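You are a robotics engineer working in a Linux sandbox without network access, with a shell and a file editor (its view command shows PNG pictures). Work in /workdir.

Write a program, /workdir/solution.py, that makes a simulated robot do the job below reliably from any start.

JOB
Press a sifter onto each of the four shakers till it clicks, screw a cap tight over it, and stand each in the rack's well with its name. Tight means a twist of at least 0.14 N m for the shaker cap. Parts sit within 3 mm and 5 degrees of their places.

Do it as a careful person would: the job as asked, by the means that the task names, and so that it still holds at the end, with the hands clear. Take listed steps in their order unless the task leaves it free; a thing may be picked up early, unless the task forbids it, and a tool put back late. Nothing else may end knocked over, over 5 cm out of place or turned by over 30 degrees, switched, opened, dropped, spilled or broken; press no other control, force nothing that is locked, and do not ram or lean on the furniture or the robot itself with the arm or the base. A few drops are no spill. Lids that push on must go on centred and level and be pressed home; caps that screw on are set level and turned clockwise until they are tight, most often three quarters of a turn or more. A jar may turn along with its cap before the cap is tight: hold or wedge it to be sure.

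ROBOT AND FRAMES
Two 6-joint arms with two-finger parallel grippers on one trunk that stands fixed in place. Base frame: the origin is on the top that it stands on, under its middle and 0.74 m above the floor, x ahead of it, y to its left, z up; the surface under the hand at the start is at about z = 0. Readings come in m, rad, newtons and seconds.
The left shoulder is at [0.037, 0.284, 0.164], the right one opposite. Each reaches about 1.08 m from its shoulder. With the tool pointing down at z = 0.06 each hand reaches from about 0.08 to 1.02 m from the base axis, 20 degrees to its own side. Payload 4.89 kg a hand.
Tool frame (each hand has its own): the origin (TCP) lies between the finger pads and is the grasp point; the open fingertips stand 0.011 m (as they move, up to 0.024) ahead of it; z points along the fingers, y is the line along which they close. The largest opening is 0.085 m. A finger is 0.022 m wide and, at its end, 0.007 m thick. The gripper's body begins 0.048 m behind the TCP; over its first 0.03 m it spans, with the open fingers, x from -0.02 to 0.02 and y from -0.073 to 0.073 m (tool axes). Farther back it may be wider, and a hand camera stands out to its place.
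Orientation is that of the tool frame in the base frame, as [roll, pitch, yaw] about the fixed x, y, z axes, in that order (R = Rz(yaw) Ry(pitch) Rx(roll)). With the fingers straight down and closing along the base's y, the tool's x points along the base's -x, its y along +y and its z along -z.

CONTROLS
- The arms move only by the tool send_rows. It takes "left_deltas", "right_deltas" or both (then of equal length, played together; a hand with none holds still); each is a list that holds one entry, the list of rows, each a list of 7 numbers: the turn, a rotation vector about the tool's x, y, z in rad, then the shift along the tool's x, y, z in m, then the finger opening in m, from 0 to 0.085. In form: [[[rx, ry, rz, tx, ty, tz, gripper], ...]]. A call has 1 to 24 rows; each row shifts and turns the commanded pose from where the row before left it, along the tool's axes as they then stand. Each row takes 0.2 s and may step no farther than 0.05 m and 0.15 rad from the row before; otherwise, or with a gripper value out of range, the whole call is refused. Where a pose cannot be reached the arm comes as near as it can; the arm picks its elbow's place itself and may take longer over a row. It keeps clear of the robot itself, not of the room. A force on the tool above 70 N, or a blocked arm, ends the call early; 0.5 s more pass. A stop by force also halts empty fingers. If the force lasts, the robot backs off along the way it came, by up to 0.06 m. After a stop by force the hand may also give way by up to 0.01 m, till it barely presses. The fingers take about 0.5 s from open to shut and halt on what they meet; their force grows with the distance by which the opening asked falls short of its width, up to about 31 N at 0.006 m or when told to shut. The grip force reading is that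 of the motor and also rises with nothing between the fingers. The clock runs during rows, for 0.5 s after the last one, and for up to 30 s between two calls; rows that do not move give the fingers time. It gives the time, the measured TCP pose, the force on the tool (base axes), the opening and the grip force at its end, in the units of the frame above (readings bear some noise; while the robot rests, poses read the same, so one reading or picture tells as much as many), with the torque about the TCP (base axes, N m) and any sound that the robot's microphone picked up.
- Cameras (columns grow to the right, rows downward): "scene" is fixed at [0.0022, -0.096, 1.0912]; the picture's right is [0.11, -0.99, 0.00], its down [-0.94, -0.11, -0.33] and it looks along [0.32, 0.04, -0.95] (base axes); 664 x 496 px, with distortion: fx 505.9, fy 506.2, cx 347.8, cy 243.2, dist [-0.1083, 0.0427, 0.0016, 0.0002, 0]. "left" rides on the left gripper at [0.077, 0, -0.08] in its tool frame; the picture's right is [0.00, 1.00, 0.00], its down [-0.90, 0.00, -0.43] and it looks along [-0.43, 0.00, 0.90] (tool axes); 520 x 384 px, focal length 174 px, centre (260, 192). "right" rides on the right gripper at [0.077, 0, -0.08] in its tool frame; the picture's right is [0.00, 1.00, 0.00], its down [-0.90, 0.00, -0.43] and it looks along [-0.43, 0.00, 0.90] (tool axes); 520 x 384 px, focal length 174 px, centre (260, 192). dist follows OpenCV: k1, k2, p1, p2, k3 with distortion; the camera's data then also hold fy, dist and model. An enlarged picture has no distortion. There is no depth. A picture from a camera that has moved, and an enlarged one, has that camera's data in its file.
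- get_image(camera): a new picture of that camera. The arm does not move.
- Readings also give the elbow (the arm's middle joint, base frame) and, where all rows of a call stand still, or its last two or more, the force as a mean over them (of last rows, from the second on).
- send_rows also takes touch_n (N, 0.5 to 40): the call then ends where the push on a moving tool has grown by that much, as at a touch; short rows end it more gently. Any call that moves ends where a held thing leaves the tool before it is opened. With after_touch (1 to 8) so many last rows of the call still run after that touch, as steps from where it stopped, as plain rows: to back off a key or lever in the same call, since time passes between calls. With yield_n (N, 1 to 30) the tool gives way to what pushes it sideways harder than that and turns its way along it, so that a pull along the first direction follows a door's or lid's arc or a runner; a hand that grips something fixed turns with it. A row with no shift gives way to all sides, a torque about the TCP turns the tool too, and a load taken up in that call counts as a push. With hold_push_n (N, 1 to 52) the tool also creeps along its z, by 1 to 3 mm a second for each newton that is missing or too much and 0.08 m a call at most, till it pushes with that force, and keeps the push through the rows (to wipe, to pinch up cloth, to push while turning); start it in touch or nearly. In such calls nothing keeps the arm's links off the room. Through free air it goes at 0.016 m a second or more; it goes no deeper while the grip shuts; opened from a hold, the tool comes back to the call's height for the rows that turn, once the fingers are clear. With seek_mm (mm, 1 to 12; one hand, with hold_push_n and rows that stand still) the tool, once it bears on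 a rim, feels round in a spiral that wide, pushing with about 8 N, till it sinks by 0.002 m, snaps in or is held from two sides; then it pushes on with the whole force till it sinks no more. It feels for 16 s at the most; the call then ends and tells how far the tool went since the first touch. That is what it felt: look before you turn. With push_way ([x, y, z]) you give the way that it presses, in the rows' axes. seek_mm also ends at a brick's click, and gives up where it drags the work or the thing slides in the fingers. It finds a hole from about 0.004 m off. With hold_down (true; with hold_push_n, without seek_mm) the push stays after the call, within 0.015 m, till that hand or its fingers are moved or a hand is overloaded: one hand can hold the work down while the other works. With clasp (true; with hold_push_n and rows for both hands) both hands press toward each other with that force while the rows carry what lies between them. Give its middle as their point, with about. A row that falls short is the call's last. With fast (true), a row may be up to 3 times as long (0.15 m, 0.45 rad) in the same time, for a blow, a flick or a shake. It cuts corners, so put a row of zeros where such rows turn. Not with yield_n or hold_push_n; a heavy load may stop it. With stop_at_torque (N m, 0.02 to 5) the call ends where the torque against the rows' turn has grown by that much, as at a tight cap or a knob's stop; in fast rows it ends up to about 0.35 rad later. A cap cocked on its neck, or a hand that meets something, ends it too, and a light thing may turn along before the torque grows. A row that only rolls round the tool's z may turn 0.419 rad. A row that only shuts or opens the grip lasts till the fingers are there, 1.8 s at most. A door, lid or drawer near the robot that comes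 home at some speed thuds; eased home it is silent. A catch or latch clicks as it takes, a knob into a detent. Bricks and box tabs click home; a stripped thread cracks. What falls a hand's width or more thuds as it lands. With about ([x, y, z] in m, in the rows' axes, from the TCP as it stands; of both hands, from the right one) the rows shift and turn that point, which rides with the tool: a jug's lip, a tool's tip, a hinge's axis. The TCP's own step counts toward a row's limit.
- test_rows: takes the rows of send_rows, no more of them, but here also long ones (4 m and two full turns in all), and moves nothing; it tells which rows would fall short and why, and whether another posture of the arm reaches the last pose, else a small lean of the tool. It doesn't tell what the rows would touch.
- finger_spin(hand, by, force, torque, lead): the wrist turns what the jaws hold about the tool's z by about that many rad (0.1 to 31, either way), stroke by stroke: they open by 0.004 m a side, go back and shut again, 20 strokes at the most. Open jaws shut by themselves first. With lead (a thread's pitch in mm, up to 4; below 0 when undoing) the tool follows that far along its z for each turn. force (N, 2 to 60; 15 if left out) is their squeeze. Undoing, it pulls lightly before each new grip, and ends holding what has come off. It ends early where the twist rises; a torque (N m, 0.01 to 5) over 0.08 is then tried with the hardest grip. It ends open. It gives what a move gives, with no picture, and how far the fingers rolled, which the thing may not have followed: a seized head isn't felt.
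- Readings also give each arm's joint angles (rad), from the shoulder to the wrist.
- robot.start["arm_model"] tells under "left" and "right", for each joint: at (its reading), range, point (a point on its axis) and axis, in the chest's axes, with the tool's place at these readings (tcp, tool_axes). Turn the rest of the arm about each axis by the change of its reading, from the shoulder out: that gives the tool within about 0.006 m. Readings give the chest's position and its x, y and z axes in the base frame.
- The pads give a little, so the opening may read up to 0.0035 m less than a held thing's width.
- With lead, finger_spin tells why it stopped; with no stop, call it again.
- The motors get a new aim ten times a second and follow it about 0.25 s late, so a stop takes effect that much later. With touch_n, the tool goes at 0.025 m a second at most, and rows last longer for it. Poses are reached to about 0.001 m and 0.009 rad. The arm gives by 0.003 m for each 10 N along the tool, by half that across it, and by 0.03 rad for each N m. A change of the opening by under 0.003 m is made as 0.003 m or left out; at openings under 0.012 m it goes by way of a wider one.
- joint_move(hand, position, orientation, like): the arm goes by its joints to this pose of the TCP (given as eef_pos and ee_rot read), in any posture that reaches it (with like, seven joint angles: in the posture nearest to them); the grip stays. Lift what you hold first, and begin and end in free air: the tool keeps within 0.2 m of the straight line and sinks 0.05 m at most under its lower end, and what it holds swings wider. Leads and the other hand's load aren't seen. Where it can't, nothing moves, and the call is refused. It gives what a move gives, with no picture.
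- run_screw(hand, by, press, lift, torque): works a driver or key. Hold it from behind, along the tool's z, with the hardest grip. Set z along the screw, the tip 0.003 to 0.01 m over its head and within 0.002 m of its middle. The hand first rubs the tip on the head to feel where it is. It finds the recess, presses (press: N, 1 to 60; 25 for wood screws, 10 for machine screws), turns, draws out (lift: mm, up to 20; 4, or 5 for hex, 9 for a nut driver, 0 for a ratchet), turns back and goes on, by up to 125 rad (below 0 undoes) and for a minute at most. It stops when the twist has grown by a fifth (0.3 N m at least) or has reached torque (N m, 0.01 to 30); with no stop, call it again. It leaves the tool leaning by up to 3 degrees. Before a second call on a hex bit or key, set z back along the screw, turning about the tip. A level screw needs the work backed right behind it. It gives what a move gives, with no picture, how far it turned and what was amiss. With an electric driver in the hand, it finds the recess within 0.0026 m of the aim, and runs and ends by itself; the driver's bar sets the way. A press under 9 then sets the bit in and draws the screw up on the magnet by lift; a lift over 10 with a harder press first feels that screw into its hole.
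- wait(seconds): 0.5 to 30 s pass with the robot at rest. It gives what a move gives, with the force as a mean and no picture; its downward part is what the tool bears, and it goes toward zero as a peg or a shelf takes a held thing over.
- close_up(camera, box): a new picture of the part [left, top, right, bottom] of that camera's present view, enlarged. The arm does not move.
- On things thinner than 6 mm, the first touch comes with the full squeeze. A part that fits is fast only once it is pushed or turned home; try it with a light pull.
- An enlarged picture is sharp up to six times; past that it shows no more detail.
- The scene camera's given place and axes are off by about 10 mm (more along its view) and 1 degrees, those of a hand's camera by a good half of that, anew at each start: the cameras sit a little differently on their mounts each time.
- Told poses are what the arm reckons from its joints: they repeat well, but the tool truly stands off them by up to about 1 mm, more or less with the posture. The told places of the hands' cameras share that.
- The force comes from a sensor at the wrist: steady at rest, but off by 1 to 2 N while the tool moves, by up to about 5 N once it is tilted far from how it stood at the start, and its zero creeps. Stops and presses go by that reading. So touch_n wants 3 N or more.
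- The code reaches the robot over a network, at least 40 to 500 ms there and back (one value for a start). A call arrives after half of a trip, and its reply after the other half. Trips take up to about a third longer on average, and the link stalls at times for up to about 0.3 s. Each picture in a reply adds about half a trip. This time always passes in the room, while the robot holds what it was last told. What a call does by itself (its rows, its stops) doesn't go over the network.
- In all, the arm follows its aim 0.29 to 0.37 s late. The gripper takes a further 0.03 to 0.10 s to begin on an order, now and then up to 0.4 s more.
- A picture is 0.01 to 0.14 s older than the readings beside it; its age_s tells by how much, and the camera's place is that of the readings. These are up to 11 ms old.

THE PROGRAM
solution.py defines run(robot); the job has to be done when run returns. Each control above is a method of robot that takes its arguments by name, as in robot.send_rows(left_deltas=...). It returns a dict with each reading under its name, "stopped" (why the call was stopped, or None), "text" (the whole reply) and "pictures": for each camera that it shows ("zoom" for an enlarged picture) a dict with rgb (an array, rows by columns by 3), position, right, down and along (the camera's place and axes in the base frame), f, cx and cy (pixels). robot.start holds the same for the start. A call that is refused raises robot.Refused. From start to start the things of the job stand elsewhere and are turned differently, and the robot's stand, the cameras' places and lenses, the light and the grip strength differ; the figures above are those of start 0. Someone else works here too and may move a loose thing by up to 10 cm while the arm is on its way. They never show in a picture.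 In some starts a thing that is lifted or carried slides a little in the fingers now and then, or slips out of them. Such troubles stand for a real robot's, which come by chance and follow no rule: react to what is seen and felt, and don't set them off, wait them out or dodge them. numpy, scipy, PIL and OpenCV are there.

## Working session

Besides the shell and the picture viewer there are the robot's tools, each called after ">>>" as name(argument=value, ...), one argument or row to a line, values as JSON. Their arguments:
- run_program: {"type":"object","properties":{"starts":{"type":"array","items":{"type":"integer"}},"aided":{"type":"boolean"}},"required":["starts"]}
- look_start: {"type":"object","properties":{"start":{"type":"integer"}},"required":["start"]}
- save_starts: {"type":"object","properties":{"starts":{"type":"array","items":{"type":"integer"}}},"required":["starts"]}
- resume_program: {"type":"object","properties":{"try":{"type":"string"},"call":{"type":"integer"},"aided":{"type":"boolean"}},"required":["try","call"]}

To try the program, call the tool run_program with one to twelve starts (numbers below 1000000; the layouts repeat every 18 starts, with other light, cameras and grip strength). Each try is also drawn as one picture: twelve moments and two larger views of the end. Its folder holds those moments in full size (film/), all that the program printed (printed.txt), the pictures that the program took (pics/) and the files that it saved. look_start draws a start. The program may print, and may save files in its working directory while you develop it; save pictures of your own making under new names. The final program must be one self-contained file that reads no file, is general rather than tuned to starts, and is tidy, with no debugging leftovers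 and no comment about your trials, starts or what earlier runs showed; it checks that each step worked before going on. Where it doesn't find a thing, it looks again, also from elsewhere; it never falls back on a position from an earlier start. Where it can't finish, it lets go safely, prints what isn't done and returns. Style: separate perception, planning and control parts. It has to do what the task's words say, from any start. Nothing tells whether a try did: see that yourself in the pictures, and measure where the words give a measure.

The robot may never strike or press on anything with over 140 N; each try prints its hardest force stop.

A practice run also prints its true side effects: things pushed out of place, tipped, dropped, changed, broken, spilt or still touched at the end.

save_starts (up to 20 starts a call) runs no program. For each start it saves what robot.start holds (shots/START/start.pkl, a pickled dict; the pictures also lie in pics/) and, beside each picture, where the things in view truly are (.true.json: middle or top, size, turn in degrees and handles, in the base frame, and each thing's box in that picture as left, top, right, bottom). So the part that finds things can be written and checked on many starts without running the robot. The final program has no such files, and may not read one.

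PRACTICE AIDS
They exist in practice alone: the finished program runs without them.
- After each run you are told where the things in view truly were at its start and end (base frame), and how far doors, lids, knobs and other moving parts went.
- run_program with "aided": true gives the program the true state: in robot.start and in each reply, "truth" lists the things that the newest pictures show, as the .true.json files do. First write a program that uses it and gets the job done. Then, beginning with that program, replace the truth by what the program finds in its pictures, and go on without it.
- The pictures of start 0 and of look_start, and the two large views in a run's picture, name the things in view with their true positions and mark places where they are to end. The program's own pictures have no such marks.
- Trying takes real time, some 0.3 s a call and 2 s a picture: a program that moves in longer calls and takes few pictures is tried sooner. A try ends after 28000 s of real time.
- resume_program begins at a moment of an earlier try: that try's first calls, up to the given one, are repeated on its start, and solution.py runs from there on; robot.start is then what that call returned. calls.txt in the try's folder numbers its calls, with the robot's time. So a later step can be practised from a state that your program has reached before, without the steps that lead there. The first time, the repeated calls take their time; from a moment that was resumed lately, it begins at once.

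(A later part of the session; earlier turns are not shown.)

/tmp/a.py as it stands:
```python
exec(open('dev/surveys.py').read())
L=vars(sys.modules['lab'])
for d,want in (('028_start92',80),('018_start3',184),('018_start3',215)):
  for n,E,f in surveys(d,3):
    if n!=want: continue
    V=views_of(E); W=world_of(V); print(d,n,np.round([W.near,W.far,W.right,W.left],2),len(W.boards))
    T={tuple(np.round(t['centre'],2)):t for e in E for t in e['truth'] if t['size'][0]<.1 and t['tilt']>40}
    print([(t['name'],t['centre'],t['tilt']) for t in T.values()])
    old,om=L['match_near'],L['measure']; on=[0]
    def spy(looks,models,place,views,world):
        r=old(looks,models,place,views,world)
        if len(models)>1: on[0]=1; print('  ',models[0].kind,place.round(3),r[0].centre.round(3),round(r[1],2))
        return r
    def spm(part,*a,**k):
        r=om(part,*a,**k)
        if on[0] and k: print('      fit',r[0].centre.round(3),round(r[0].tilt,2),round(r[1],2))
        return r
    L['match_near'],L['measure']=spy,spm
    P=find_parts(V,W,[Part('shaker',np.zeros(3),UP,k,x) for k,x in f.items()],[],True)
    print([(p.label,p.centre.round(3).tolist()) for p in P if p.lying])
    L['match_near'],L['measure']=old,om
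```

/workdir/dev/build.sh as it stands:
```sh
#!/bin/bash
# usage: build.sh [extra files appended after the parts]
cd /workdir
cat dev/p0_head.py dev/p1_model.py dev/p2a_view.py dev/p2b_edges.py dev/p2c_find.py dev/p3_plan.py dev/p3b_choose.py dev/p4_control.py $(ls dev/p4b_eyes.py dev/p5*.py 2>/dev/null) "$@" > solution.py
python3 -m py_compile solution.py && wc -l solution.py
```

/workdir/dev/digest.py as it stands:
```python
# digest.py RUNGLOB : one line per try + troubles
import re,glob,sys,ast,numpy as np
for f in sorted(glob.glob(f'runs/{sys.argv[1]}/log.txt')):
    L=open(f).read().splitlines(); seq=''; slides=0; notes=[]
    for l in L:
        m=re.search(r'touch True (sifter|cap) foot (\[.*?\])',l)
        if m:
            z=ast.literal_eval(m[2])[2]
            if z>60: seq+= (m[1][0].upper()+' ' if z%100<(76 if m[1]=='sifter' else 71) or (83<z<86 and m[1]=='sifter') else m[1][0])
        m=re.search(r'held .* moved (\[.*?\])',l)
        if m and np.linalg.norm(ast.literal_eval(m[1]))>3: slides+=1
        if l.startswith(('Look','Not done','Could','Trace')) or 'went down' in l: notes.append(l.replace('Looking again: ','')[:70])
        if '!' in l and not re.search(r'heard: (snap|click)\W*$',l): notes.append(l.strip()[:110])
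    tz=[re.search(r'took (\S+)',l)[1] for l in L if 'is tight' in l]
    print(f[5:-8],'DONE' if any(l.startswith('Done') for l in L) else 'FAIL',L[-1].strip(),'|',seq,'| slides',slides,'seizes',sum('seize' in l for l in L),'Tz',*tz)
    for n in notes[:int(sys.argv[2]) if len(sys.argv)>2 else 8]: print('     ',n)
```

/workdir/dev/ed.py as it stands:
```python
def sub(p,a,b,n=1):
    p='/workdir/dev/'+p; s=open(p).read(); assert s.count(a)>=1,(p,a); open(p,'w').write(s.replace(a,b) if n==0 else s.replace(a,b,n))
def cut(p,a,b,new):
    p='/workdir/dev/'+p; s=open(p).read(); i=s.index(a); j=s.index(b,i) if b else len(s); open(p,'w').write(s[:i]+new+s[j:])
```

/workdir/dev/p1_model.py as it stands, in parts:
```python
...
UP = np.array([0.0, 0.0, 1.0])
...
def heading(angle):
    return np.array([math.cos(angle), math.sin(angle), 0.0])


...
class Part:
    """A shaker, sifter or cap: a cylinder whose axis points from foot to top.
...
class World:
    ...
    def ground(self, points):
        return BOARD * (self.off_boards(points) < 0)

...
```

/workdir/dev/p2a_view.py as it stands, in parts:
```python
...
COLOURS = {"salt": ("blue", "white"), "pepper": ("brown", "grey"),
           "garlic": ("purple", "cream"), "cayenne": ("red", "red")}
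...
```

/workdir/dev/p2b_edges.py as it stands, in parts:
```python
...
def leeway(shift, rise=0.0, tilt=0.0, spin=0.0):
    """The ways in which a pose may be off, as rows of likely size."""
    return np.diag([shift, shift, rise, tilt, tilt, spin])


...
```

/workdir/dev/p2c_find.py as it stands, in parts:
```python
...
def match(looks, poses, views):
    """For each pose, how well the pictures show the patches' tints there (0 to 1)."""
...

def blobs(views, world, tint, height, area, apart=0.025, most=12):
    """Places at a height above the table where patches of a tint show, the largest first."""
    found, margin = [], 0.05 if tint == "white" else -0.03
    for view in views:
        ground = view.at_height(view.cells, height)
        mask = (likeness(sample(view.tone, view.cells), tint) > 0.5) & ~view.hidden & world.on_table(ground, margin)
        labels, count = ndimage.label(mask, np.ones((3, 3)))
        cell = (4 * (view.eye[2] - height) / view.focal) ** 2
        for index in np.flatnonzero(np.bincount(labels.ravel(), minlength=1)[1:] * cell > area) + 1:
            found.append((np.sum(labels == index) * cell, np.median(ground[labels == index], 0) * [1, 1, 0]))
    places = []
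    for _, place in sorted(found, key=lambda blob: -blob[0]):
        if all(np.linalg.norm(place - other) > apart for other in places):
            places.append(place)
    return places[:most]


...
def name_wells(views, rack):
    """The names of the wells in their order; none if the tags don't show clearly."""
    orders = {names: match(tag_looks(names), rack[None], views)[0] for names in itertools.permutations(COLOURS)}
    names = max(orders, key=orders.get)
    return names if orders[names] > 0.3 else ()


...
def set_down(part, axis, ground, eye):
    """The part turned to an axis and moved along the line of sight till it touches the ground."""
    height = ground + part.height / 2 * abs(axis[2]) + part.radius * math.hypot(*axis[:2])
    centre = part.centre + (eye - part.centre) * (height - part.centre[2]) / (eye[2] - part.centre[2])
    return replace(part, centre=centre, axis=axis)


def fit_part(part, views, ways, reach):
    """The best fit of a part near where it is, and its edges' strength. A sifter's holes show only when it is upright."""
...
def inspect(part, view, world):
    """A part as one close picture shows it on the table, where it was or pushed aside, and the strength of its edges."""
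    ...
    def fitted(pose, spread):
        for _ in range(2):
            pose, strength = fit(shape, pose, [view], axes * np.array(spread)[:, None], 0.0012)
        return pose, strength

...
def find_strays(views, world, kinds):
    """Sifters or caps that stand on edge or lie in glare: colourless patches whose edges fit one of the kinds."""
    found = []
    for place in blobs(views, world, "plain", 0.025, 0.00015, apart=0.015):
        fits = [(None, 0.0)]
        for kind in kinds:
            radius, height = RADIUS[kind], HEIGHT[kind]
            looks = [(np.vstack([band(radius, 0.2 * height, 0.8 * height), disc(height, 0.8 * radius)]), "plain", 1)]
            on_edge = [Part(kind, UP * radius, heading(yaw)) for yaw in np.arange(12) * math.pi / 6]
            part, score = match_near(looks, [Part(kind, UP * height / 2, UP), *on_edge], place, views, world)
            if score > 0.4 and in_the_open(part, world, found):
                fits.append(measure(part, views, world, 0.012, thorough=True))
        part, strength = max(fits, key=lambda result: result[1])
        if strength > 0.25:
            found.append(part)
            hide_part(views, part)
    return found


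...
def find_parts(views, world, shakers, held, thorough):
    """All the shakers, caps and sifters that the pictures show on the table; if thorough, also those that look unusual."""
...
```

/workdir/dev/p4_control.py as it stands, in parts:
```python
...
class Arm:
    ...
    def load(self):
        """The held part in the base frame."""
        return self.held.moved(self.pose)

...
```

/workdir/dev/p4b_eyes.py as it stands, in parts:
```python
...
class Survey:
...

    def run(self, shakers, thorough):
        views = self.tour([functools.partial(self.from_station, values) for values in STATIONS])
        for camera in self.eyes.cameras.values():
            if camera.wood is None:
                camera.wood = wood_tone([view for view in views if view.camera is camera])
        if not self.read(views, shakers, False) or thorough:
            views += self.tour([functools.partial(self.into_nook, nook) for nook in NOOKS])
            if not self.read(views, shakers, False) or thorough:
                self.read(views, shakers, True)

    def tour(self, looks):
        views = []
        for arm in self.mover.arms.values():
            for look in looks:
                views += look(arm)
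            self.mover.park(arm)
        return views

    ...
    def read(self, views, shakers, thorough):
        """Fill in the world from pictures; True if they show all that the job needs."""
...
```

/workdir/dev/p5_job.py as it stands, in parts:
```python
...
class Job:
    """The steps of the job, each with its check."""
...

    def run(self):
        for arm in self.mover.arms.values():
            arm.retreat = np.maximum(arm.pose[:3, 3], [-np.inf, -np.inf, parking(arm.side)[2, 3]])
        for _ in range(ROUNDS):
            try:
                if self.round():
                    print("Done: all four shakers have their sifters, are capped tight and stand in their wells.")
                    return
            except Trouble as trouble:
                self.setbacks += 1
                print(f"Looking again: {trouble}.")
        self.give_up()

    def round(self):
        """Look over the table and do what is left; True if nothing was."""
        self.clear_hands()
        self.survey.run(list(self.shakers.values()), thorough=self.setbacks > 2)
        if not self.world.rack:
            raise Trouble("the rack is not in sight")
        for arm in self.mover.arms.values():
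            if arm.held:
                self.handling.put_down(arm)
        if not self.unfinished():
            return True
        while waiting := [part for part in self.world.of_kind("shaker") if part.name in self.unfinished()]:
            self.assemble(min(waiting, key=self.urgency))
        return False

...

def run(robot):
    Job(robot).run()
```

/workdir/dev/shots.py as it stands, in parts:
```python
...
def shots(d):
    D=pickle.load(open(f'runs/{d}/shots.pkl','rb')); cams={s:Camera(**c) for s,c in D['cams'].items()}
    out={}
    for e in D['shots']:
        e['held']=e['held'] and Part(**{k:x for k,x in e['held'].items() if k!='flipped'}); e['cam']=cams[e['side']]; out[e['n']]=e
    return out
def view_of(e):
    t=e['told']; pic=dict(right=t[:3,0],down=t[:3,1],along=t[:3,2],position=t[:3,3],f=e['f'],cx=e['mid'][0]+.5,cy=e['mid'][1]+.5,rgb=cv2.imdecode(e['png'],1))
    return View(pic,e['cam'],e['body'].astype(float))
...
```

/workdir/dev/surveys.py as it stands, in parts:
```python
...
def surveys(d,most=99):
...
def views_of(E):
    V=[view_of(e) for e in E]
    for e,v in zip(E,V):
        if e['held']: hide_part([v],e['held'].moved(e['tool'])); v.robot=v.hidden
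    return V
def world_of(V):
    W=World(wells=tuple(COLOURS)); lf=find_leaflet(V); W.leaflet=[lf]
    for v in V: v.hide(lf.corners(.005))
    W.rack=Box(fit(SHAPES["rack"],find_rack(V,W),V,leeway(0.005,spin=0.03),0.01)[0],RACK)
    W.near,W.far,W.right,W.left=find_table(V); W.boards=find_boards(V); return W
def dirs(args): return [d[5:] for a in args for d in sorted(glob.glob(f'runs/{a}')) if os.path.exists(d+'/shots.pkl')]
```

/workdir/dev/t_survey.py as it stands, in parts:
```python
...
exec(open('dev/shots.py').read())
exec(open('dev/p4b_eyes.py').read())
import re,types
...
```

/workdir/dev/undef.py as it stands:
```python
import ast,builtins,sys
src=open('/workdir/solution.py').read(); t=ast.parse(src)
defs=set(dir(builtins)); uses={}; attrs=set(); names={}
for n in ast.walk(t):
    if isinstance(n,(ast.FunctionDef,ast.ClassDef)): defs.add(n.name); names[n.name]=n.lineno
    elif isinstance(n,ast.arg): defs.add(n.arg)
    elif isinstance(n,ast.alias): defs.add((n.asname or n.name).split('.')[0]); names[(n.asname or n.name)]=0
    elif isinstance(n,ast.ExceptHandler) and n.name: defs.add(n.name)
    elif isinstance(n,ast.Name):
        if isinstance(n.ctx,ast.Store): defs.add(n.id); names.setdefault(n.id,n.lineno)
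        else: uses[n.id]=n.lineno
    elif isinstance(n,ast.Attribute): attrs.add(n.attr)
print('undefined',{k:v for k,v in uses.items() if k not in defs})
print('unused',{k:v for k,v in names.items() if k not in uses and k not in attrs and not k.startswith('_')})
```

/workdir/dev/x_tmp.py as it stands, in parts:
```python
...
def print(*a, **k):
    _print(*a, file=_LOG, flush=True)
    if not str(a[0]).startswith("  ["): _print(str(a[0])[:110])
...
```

```bash
cd /workdir; python3 - <<'E'
exec(open('/workdir/dev/ed.py').read())
sub('p2c_find.py','''def blobs(views, world, tint, height, area, apart=0.025, most=12):''','''def blobs(views, world, tint, height, area, apart=0.025, most=12, margin=-0.03):''')
sub('p2c_find.py','''    found, margin = [], 0.05 if tint == "white" else -0.03
''','''    found = []
''')
sub('p2c_find.py','''"plain", 0.025, 0.00015, apart=0.015)''','''"plain", 0.025, 0.00015, most=16, margin=0.04)''')
E
cat > /tmp/b.py <<'E'
import pickle,glob,numpy as np
for f in sorted(glob.glob('runs/0[12]*/shots.pkl')):
    S=pickle.load(open(f,'rb'))['shots']; seen={}
    for e in S:
        for t in e['truth']:
            if t['name'] in('sifter','shaker cap') and t['tilt']>45 and t['centre'][2]<.04: seen.setdefault((t['name'],*np.round(t['centre'],2).tolist(),t['tilt']//10*10),[]).append(e['n'])
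    if seen: print(f[5:-10],{k:(v[0],v[-1]) for k,v in seen.items()})
E
python3 /tmp/b.py | cut -c1-700
```

```text
020_start39 {('shaker cap', 0.18, -0.08, 0.01, 180): (90, 124), ('sifter', 0.22, 0.02, 0.0, 180): (124, 124)}
023_start37 {('sifter', 0.1, 0.04, 0.02, 90): (133, 159), ('shaker cap', 0.11, 0.04, 0.02, 90): (133, 159), ('sifter', 0.14, 0.04, 0.02, 90): (176, 176), ('shaker cap', 0.15, 0.04, 0.02, 90): (176, 176), ('sifter', 0.14, -0.03, 0.02, 90): (188, 213), ('shaker cap', 0.14, -0.03, 0.02, 90): (188, 213)}
023_start49 {('sifter', 0.08, -0.1, 0.02, 90): (191, 982)}
023_start57 {('shaker cap', 0.36, -0.26, 0.03, 90): (244, 394), ('sifter', 0.44, -0.22, 0.03, 90): (244, 588), ('sifter', 0.15, -0.06, 0.0, 180): (607, 607)}
```

```bash
cd /workdir; sed -i "s/for d,want in .*/for d,want in (('028_start92',(80,)),('023_start57',range(245,395))):/; s/if n!=want: continue/if n not in want: continue/; s/surveys(d,3)/surveys(d,6)/" /tmp/a.py; python3 /tmp/a.py | cut -c1-200
```

```text
028_start92 80 [-0.06  0.73 -0.69  0.58] 3
[]
   cap [ 0.226 -0.51   0.   ] [ 0.227 -0.506  0.022] 0.75
      fit [ 0.228 -0.505  0.019] 0.35 0.53
   cap [0.676 0.16  0.   ] [0.669 0.136 0.022] 0.52
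      fit [0.669 0.136 0.022] 1.57 0.0
[('pepper shaker', [0.568, 0.268, 0.021])]
023_start57 361 [-0.06  0.72 -0.6   0.68] 2
[('shaker cap', [0.361, -0.256, 0.032], 90), ('sifter', [0.435, -0.223, 0.029], 90)]
[('cap', [0.36, -0.256, 0.033]), ('sifter', [0.435, -0.223, 0.03])]
```

```bash
cd /workdir; cat > /tmp/a.py <<'E'
exec(open('dev/surveys.py').read())
L=vars(sys.modules['lab'])
def job(a):
  d,want=a; out=[]
  for n,E,f in surveys(d,6):
    if n not in want: continue
    V=views_of(E); W=world_of(V)
    sh=[Part('shaker',np.zeros(3),UP,k,x) for k,x in f.items()]
    ref=[p for p in find_parts(V,W,sh,[],False) if p.kind!='shaker']
    old=L['find_discs']; L['find_discs']=lambda *a:[]
    P=[p for p in find_parts(V,W,sh,[],True) if p.kind!='shaker']; L['find_discs']=old
    miss=[(p.kind,p.centre.round(3).tolist(),round(p.tilt,1)) for p in ref if not any(q.kind==p.kind and np.linalg.norm(q.centre-p.centre)<.004 for q in P)]
    extra=[(p.kind,p.centre.round(3).tolist(),round(p.tilt,1)) for p in P if not any(q.kind==p.kind and np.linalg.norm(q.centre-p.centre)<.004 for q in ref)]
    out.append(f'{d} {n} ref {len(ref)} miss {miss} extra {extra}')
  return out
with Pool(2) as P: print('\n'.join(sum(P.map(job,[('023_start57',range(245,395)),('028_start82',range(60)),('028_start86',range(60)),('028_start89',range(60))],1),[])))
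E
time python3 /tmp/a.py
```

```text
023_start57 361 ref 6 miss [('cap', [0.36, -0.258, 0.022], 0.0), ('sifter', [0.438, -0.227, 0.015], 0.0)] extra [('cap', [0.226, -0.0, 0.012], 0.0), ('cap', [0.36, -0.256, 0.033], 1.5)]
028_start82 52 ref 8 miss [] extra []
028_start86 53 ref 8 miss [] extra []
028_start89 51 ref 8 miss [] extra []
real	2m4.147s
user	4m0.634s
sys	0m0.628s
```

```bash
cd /workdir; cat > /tmp/a.py <<'E'
exec(open('dev/surveys.py').read())
L=vars(sys.modules['lab'])
for d,want in (('023_start57',range(245,395)),):
  for n,E,f in surveys(d,6):
    if n not in want: continue
    V=views_of(E); W=world_of(V); print(d,n,f)
    T={tuple(np.round(t['centre'],2)):t for e in E for t in e['truth'] if t['size'][0]<.1}
    print([(t['name'][-7:],t['centre'],t['tilt']) for t in T.values()])
    old,om=L['match_near'],L['measure']; on=[0]
    def spy(looks,models,place,views,world):
        r=old(looks,models,place,views,world)
        if len(models)>1: on[0]=1; print('  ',models[0].kind,place.round(3),r[0].centre.round(3),round(r[1],2))
        return r
    def spm(part,*a,**k):
        r=om(part,*a,**k)
        if on[0] and k: print('      fit',r[0].centre.round(3),round(r[0].tilt,2),round(r[1],2))
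        return r
    L['match_near'],L['measure']=spy,spm; L['find_discs']=lambda *a:[]
    P=find_parts(V,W,[Part('shaker',np.zeros(3),UP,k,x) for k,x in f.items()],[],True)
E
python3 /tmp/a.py | cut -c1-900 | grep -v " 0\.[0-3][0-9]*$" 
```

```text
023_start57 361 {'salt': (), 'pepper': ('sifter', 'cap'), 'garlic': (), 'cayenne': ()}
[(' shaker', [0.227, 0.0, 0.04], 0), (' shaker', [0.359, 0.071, 0.048], 0), (' shaker', [0.28, -0.427, 0.05], 0), (' shaker', [0.181, 0.249, 0.04], 0), ('ker cap', [0.359, 0.071, 0.082], 0), ('ker cap', [0.379, -0.179, 0.022], 0), ('sifter', [0.462, 0.105, 0.005], 0), ('ker cap', [0.506, 0.415, 0.022], 0), ('sifter', [0.447, -0.074, 0.005], 0), ('ker cap', [0.361, -0.256, 0.032], 90), ('sifter', [0.435, -0.223, 0.029], 90)]
   sifter [ 0.361 -0.265  0.   ] [ 0.359 -0.252  0.029] 0.96
   cap [ 0.361 -0.265  0.   ] [ 0.362 -0.253  0.032] 0.86
      fit [ 0.36  -0.256  0.033] 1.55 0.53
   sifter [ 0.376 -0.175  0.   ] [ 0.378 -0.179  0.029] 1.0
   cap [ 0.376 -0.175  0.   ] [ 0.377 -0.18   0.032] 0.88
      fit [ 0.379 -0.179  0.022] 0.0 0.6
   sifter [0.502 0.416 0.   ] [0.501 0.41  0.029] 0.97
   cap [0.502 0.416 0.   ] [0.497 0.412 0.032] 0.86
      fit [0.505 0.414 0.022] 0.0 0.55
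   sifter [ 0.444 -0.085  0.   ] [ 0.449 -0.076  0.005] 0.89
      fit [ 0.447 -0.074  0.005] 0.0 0.62
   cap [ 0.444 -0.085  0.   ] [ 0.436 -0.068  0.022] 0.75
   sifter [0.455 0.086 0.   ] [0.463 0.106 0.005] 0.92
      fit [0.461 0.105 0.005] 0.0 0.59
   cap [0.455 0.086 0.   ] [0.453 0.106 0.022] 0.78
   sifter [ 0.439 -0.234  0.   ] [ 0.434 -0.222  0.029] 0.97
   cap [ 0.439 -0.234  0.   ] [ 0.434 -0.224  0.032] 0.53
```

```bash
cd /workdir; echo "    print([(p.label,p.centre.round(3).tolist()) for p in P])" >> /tmp/a.py; python3 /tmp/a.py | cut -c1-600 | tail -22; grep -n "survey\|== start_cap\|== press" runs/023_start57/log.txt | cut -c1-260 | head -14
```

```text
      fit [ 0.379 -0.179  0.022] 0.0 0.6
   sifter [0.502 0.416 0.   ] [0.501 0.41  0.029] 0.97
      fit [0.502 0.413 0.015] 0.0 0.28
   cap [0.502 0.416 0.   ] [0.497 0.412 0.032] 0.86
      fit [0.505 0.414 0.022] 0.0 0.55
   sifter [ 0.444 -0.085  0.   ] [ 0.449 -0.076  0.005] 0.89
      fit [ 0.447 -0.074  0.005] 0.0 0.62
   cap [ 0.444 -0.085  0.   ] [ 0.436 -0.068  0.022] 0.75
      fit [ 0.442 -0.071  0.012] 0.0 0.31
   sifter [0.455 0.086 0.   ] [0.463 0.106 0.005] 0.92
      fit [0.461 0.105 0.005] 0.0 0.59
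   cap [0.455 0.086 0.   ] [0.453 0.106 0.022] 0.78
      fit [0.457 0.109 0.012] 0.0 0.29
   sifter [ 0.443 -0.057  0.   ] [ 0.451 -0.074  0.019] 0.03
   cap [ 0.443 -0.057  0.   ] [ 0.444 -0.08   0.022] 0.03
   sifter [0.458 0.116 0.   ] [0.428 0.145 0.019] 0.02
   cap [0.458 0.116 0.   ] [0.428 0.144 0.022] 0.02
   sifter [ 0.439 -0.234  0.   ] [ 0.434 -0.222  0.029] 0.97
      fit [ 0.435 -0.223  0.03 ] 1.57 0.37
   cap [ 0.439 -0.234  0.   ] [ 0.434 -0.224  0.032] 0.53
      fit [ 0.441 -0.228  0.032] 1.56 0.21
[('pepper shaker', [0.359, 0.072, 0.048]), ('cayenne shaker', [0.18, 0.249, 0.04]), ('garlic shaker', [0.279, -0.428, 0.05]), ('salt shaker', [0.226, -0.0, 0.04]), ('cap', [0.36, -0.256, 0.033]), ('cap', [0.379, -0.179, 0.022]), ('cap', [0.505, 0.414, 0.022]), ('sifter', [0.447, -0.074, 0.005]), ('sifter', [0.461, 0.105, 0.005]), ('sifter', [0.435, -0.223, 0.03])]
3:  [52 t88] survey True  16 boards 2 table 0.72 0.68 cay(0.180,0.249) gar(0.279,-0.428) sal(0.468,-0.314) pep(0.426,0.325) cap(0.378,-0.179) cap(0.246,-0.286) cap(0.505,0.415) cap(0.313,0.515) sif(0.461,0.105) sif(0.447,-0.073) sif(0.232,0.001) sif(0.255,0.49
29:  [180 t361] survey True  16 boards 2 table 0.72 0.68 cay(0.180,0.249) gar(0.279,-0.428) sal(0.468,-0.315) pep(0.426,0.325) cap(0.505,0.414) cap(0.378,-0.179) cap(0.210,-0.090) cap(0.360,-0.259) sif(0.461,0.105) sif(0.447,-0.074) sif(0.223,0.015) sif(0.438,
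35:  [196 t407] == press_sifter pepper
48:  [236 t482] == start_cap pepper
83:  [331 t694] == press_sifter salt
87:  [361 t726] survey True  16 boards 2 table 0.72 0.68 pepW(0.359,0.072) cay(0.180,0.249) gar(0.279,-0.428) sal(0.226,-0.000) cap(0.505,0.414) cap(0.379,-0.179) cap(0.360,-0.258) sif(0.461,0.105) sif(0.447,-0.074) sif(0.438,-0.227) cpu 106
89:  [361 t726] == press_sifter salt
99:  [389 t784] == start_cap salt
137:  [486 t1009] == press_sifter cayenne
147:  [508 t1043] == start_cap cayenne
178:  [584 t1212] == press_sifter garlic
197:  [646 t1333] == start_cap garlic
224:  [734 t1489] survey True  16 boards 2 table 0.72 0.68 salW(0.359,0.136) pepW(0.359,0.072) garW(0.359,0.008) cayW(0.359,-0.056) cpu 178
```

```bash
cd /workdir; python3 - <<'E'
exec(open('/workdir/dev/ed.py').read())
sub('p4b_eyes.py','''    def run(self, shakers, thorough):
        views = self.tour(''','''    def run(self, shakers, setbacks):
        """The more setbacks there were, the harder it looks; the looks into the nooks come from elsewhere each time."""
        thorough, aside = setbacks > 2, 0.07 * min(setbacks, 1) * heading(2.4 * setbacks)[:2]
        views = self.tour(''')
sub('p4b_eyes.py','functools.partial(self.into_nook, nook) for','functools.partial(self.into_nook, nook + aside) for')
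sub('p5_job.py','thorough=self.setbacks > 2)','self.setbacks)')
sub('p5_job.py','''            except Trouble as trouble:
                self.setbacks += 1''','''            except Exception as trouble:
                self.setbacks += 1''')
sub('p5_job.py','''        except Trouble as trouble:
            print(f"Could not tidy''','''        except Exception as trouble:
            print(f"Could not tidy''')
sub('p5_job.py','''    def run(self):
        for arm''','''    def run(self):
        """Work in rounds; whatever breaks one off, the next begins with a fresh look."""
        for arm''')
sub('x_log.py','''def run(robot):''','''_round = Job.round
def _safe(self):
    try: return _round(self)
    except Trouble: raise
    except Exception:
        print("Trace " + traceback.format_exc()); raise
Job.round = _safe
def run(robot):''')
E
cat > dev/t_lying.py <<'E'
# replay close looks at lying shakers, starting from the surveyed place; prints those that come out slanted
exec(open('dev/surveys.py').read())
import ast
def job(d):
    S=shots(d); out=[]; fitted={n:() for n in COLOURS}; W=None; cur=None; count=0
    for l in open(f'runs/{d}/log.txt'):
        if m:=re.match(r'\s+\[\d+ t\d+\] == (start_cap) (\w+)',l): fitted[m[2]]=('sifter',); cur=m[2]
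        if cur and re.match(r'\s+\[\d+ t\d+\] screw 5',l): fitted[cur]=('sifter','cap'); cur=None
        if m:=re.match(r'\s+\[(\d+) t\d+\] sees (\w+) shaker s(\S+) (\[.*?\])',l):
            c=np.array(ast.literal_eval(m[4]))/1000
            if min(abs(c[2]-.04),abs(c[2]-.05))<.0002: continue
            if W is None: W=world_of(views_of(next(surveys(d))[1]))
            v=view_of(S[int(m[1])]); count+=1
            g=W.ground(c); c0=set_down(Part('shaker',c,heading(0)),heading(0),g,v.eye).centre
            p=max((fit_part(Part('shaker',c0,heading(y),m[2],fitted[m[2]]),[v],leeway(.004,.001,.02,.15),.012) for y in np.arange(24)*math.pi/12),key=lambda r:r[1])[0]
            f,s=inspect(p,v,W)
            if abs(f.axis[2])>.05 or np.linalg.norm(f.centre-c)>.002: out.append(f"{d} {m[1]} {m[2]} logged {c.tolist()} s{m[3]} now {f.centre.round(4).tolist()} slope {f.axis[2]:.2f} s{s:.2f}")
    return out+[count]
with Pool(2) as P: R=sum(P.map(job,dirs(sys.argv[1:]),1),[])
print('\n'.join(r for r in R if isinstance(r,str)),'\nlooks',sum(r for r in R if isinstance(r,int)))
E
time python3 dev/t_lying.py '028*' '027*' '026_start6[0-9]'; grep -n "survey" runs/026_start60/log.txt | cut -c1-120 | head -5
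```

```text
028_start85 393 salt logged [0.2386, -0.4317, 0.028399999999999998] s0.51 now [0.2373, -0.4268, 0.022] slope -0.00 s0.45
028_start85 395 salt logged [0.2396, -0.4155, 0.038200000000000005] s0.49 now [0.2377, -0.4267, 0.0216] slope -0.01 s0.50
028_start86 424 pepper logged [0.4717, 0.5458999999999999, 0.0342] s0.43 now [0.4707, 0.5602, 0.0215] slope -0.01 s0.42
028_start86 426 pepper logged [0.4702, 0.5433, 0.0412] s0.48 now [0.4705, 0.5601, 0.0215] slope -0.01 s0.47
028_start91 266 pepper logged [0.2072, 0.32539999999999997, 0.0425] s0.60 now [0.1885, 0.3312, 0.0217] slope -0.01 s0.50
027_start78 352 pepper logged [0.5619, 0.3473, 0.044700000000000004] s0.57 now [0.5604, 0.3466, 0.0219] slope -0.01 s0.49 
looks 42
4:  [52 t94] survey True  16 boards 2 table 0.72 0.68 cayL(0.139,0.287) salL(0.365,-0.449) pepL(0.561,0.347) gar(0.200,-
126:  [397 t832] survey True  16 boards 2 table 0.72 0.68 salW(0.361,0.136) garW(0.360,0.008) cayL(0.139,0.287) pepL(0.2
130:  [421 t878] survey True  16 boards 2 table 0.72 0.68 salW(0.360,0.136) garW(0.360,0.008) cayL(0.139,0.287) pepL(0.2
134:  [445 t932] survey True  16 boards 2 table 0.72 0.68 salW(0.361,0.136) garW(0.360,0.008) cayL(0.139,0.287) pepL(0.2
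135:  [475 t989] survey True  30 boards 2 table 0.73 0.68 salW(0.360,0.136) garW(0.360,0.008) cayL(0.139,0.287) pepL(0.2
real	1m39.344s
user	3m3.906s
sys	0m1.969s
```

```bash
cd /workdir; cat > /tmp/a.py <<'E'
exec(open('dev/surveys.py').read())
for d,want in (('026_start60',(397,421)),('023_start43',(117,))):
  for n,E,f in surveys(d,3):
    if n not in want: continue
    V=views_of(E); W=world_of(V); W.wells=name_wells(V,W.rack.pose) or W.wells
    P=find_parts(V,W,[Part('shaker',np.zeros(3),UP,k,x) for k,x in f.items()],[],False)
    print(d,n,[(p.label,p.centre.round(3).tolist(),round(p.axis[2],2)) for p in P if p.lying])
E
python3 /tmp/a.py; dev/build.sh dev/x_log.py; python3 dev/undef.py; python3 dev/digest.py '028*' 2 | cut -c1-170 | grep -v "^   "
```

```text
026_start60 397 [('cayenne shaker', [0.139, 0.287, 0.022], np.float64(0.0)), ('pepper shaker', [0.27, 0.013, 0.036], np.float64(0.4))]
026_start60 421 [('cayenne shaker', [0.139, 0.287, 0.022], np.float64(0.01)), ('pepper shaker', [0.27, 0.013, 0.036], np.float64(0.4))]
023_start43 117 [('pepper shaker', [0.723, 0.362, 0.022], np.float64(0.0))]
2621 solution.py
undefined {}
unused {}
028_start82 DONE [615 t1340] end pics 130 cpu 185 | S C sS C S C S C  | slides 1 seizes 25 Tz 0.20 0.20 0.20 0.20
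028_start83 DONE [572 t1323] end pics 123 cpu 164 | S C S cS cC ssS C  | slides 0 seizes 22 Tz 0.20 0.20 0.20 0.20
028_start84 DONE [602 t1142] end pics 111 cpu 155 | S C S C sS C ssS C  | slides 0 seizes 22 Tz 0.20 0.20 0.20 0.20
028_start85 DONE [579 t1189] end pics 125 cpu 178 | S C S cC S C ssS C  | slides 0 seizes 22 Tz 0.20 0.20 0.20 0.20
028_start86 FAIL [437 t896] end pics 81 cpu 139 | sS C S C S C  | slides 2 seizes 18 Tz 0.20 0.20 0.20
028_start87 DONE [528 t1244] end pics 102 cpu 141 | S C S C S C S C  | slides 0 seizes 21 Tz 0.20 0.20 0.20 0.20
028_start88 DONE [554 t1215] end pics 118 cpu 145 | S C sscS cC sc | slides 0 seizes 20 Tz 0.20 0.20 0.20 0.20
028_start89 DONE [540 t1206] end pics 107 cpu 162 | S ccsS C ssS C S C  | slides 0 seizes 22 Tz 0.20 0.20 0.20 0.20
028_start90 DONE [536 t1136] end pics 107 cpu 150 | S C S C S C S C  | slides 0 seizes 23 Tz 0.20 0.20 0.20 0.20
028_start91 FAIL [268 t568] end pics 58 cpu 105 | sS C S C  | slides 1 seizes 10 Tz 0.20 0.20
028_start92 FAIL [1185 t2362] end pics 485 cpu 700 | sS C S C S C S  | slides 0 seizes 18 Tz 0.20 0.20 0.20
028_start93 DONE [514 t1256] end pics 104 cpu 145 | sS C S C S C S C  | slides 0 seizes 22 Tz 0.20 0.20 0.20 0.20
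```

```bash
cd /workdir; grep -n "sees\|==" runs/028_start84/log.txt | cut -c1-110 | awk 'NR<70' | grep -v "shift 0\.\|shift 1\." | head -50; python3 - <<'E'
import re,ast,numpy as np
for l in open('/workdir/runs/028_start84/moves.txt'):
    a=re.findall(r'\[[^\[\]]*\]',l.split('->')[1]); F=np.array(ast.literal_eval(a[2]))
    if np.hypot(*F[:2])>4.5 and ast.literal_eval(a[0])[2]<.08: print(l[:200].strip())
E
```

```text
1:  [0 t0] == round
5:  [50 t76] == assemble salt shaker
10:  [67 t137] == press_sifter salt
20:  [95 t180] == start_cap salt
31:  [127 t257] sees salt shaker s0.06 None
32:  [127 t257] == tighten right
41:  [147 t300] == stand_in_well right
46:  [157 t318] == assemble cayenne shaker
51:  [171 t357] == press_sifter cayenne
63:  [208 t410] == start_cap cayenne
74:  [241 t491] sees cayenne shaker s0.06 None
75:  [241 t491] == tighten right
84:  [262 t536] == stand_in_well right
89:  [272 t554] == assemble garlic shaker
94:  [288 t587] == press_sifter garlic
118:  [360 t700] == start_cap garlic
129:  [390 t774] sees garlic shaker s0.05 None
130:  [390 t774] == tighten left
139:  [414 t824] == stand_in_well left
144:  [423 t840] == assemble pepper shaker
145:  [423 t840] == press_sifter pepper
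166:  [492 t949] == start_cap pepper
182:  [541 t1050] sees pepper shaker s0.09 None
183:  [541 t1050] == tighten right
192:  [562 t1094] == stand_in_well right
197:  [574 t1116] == round
```

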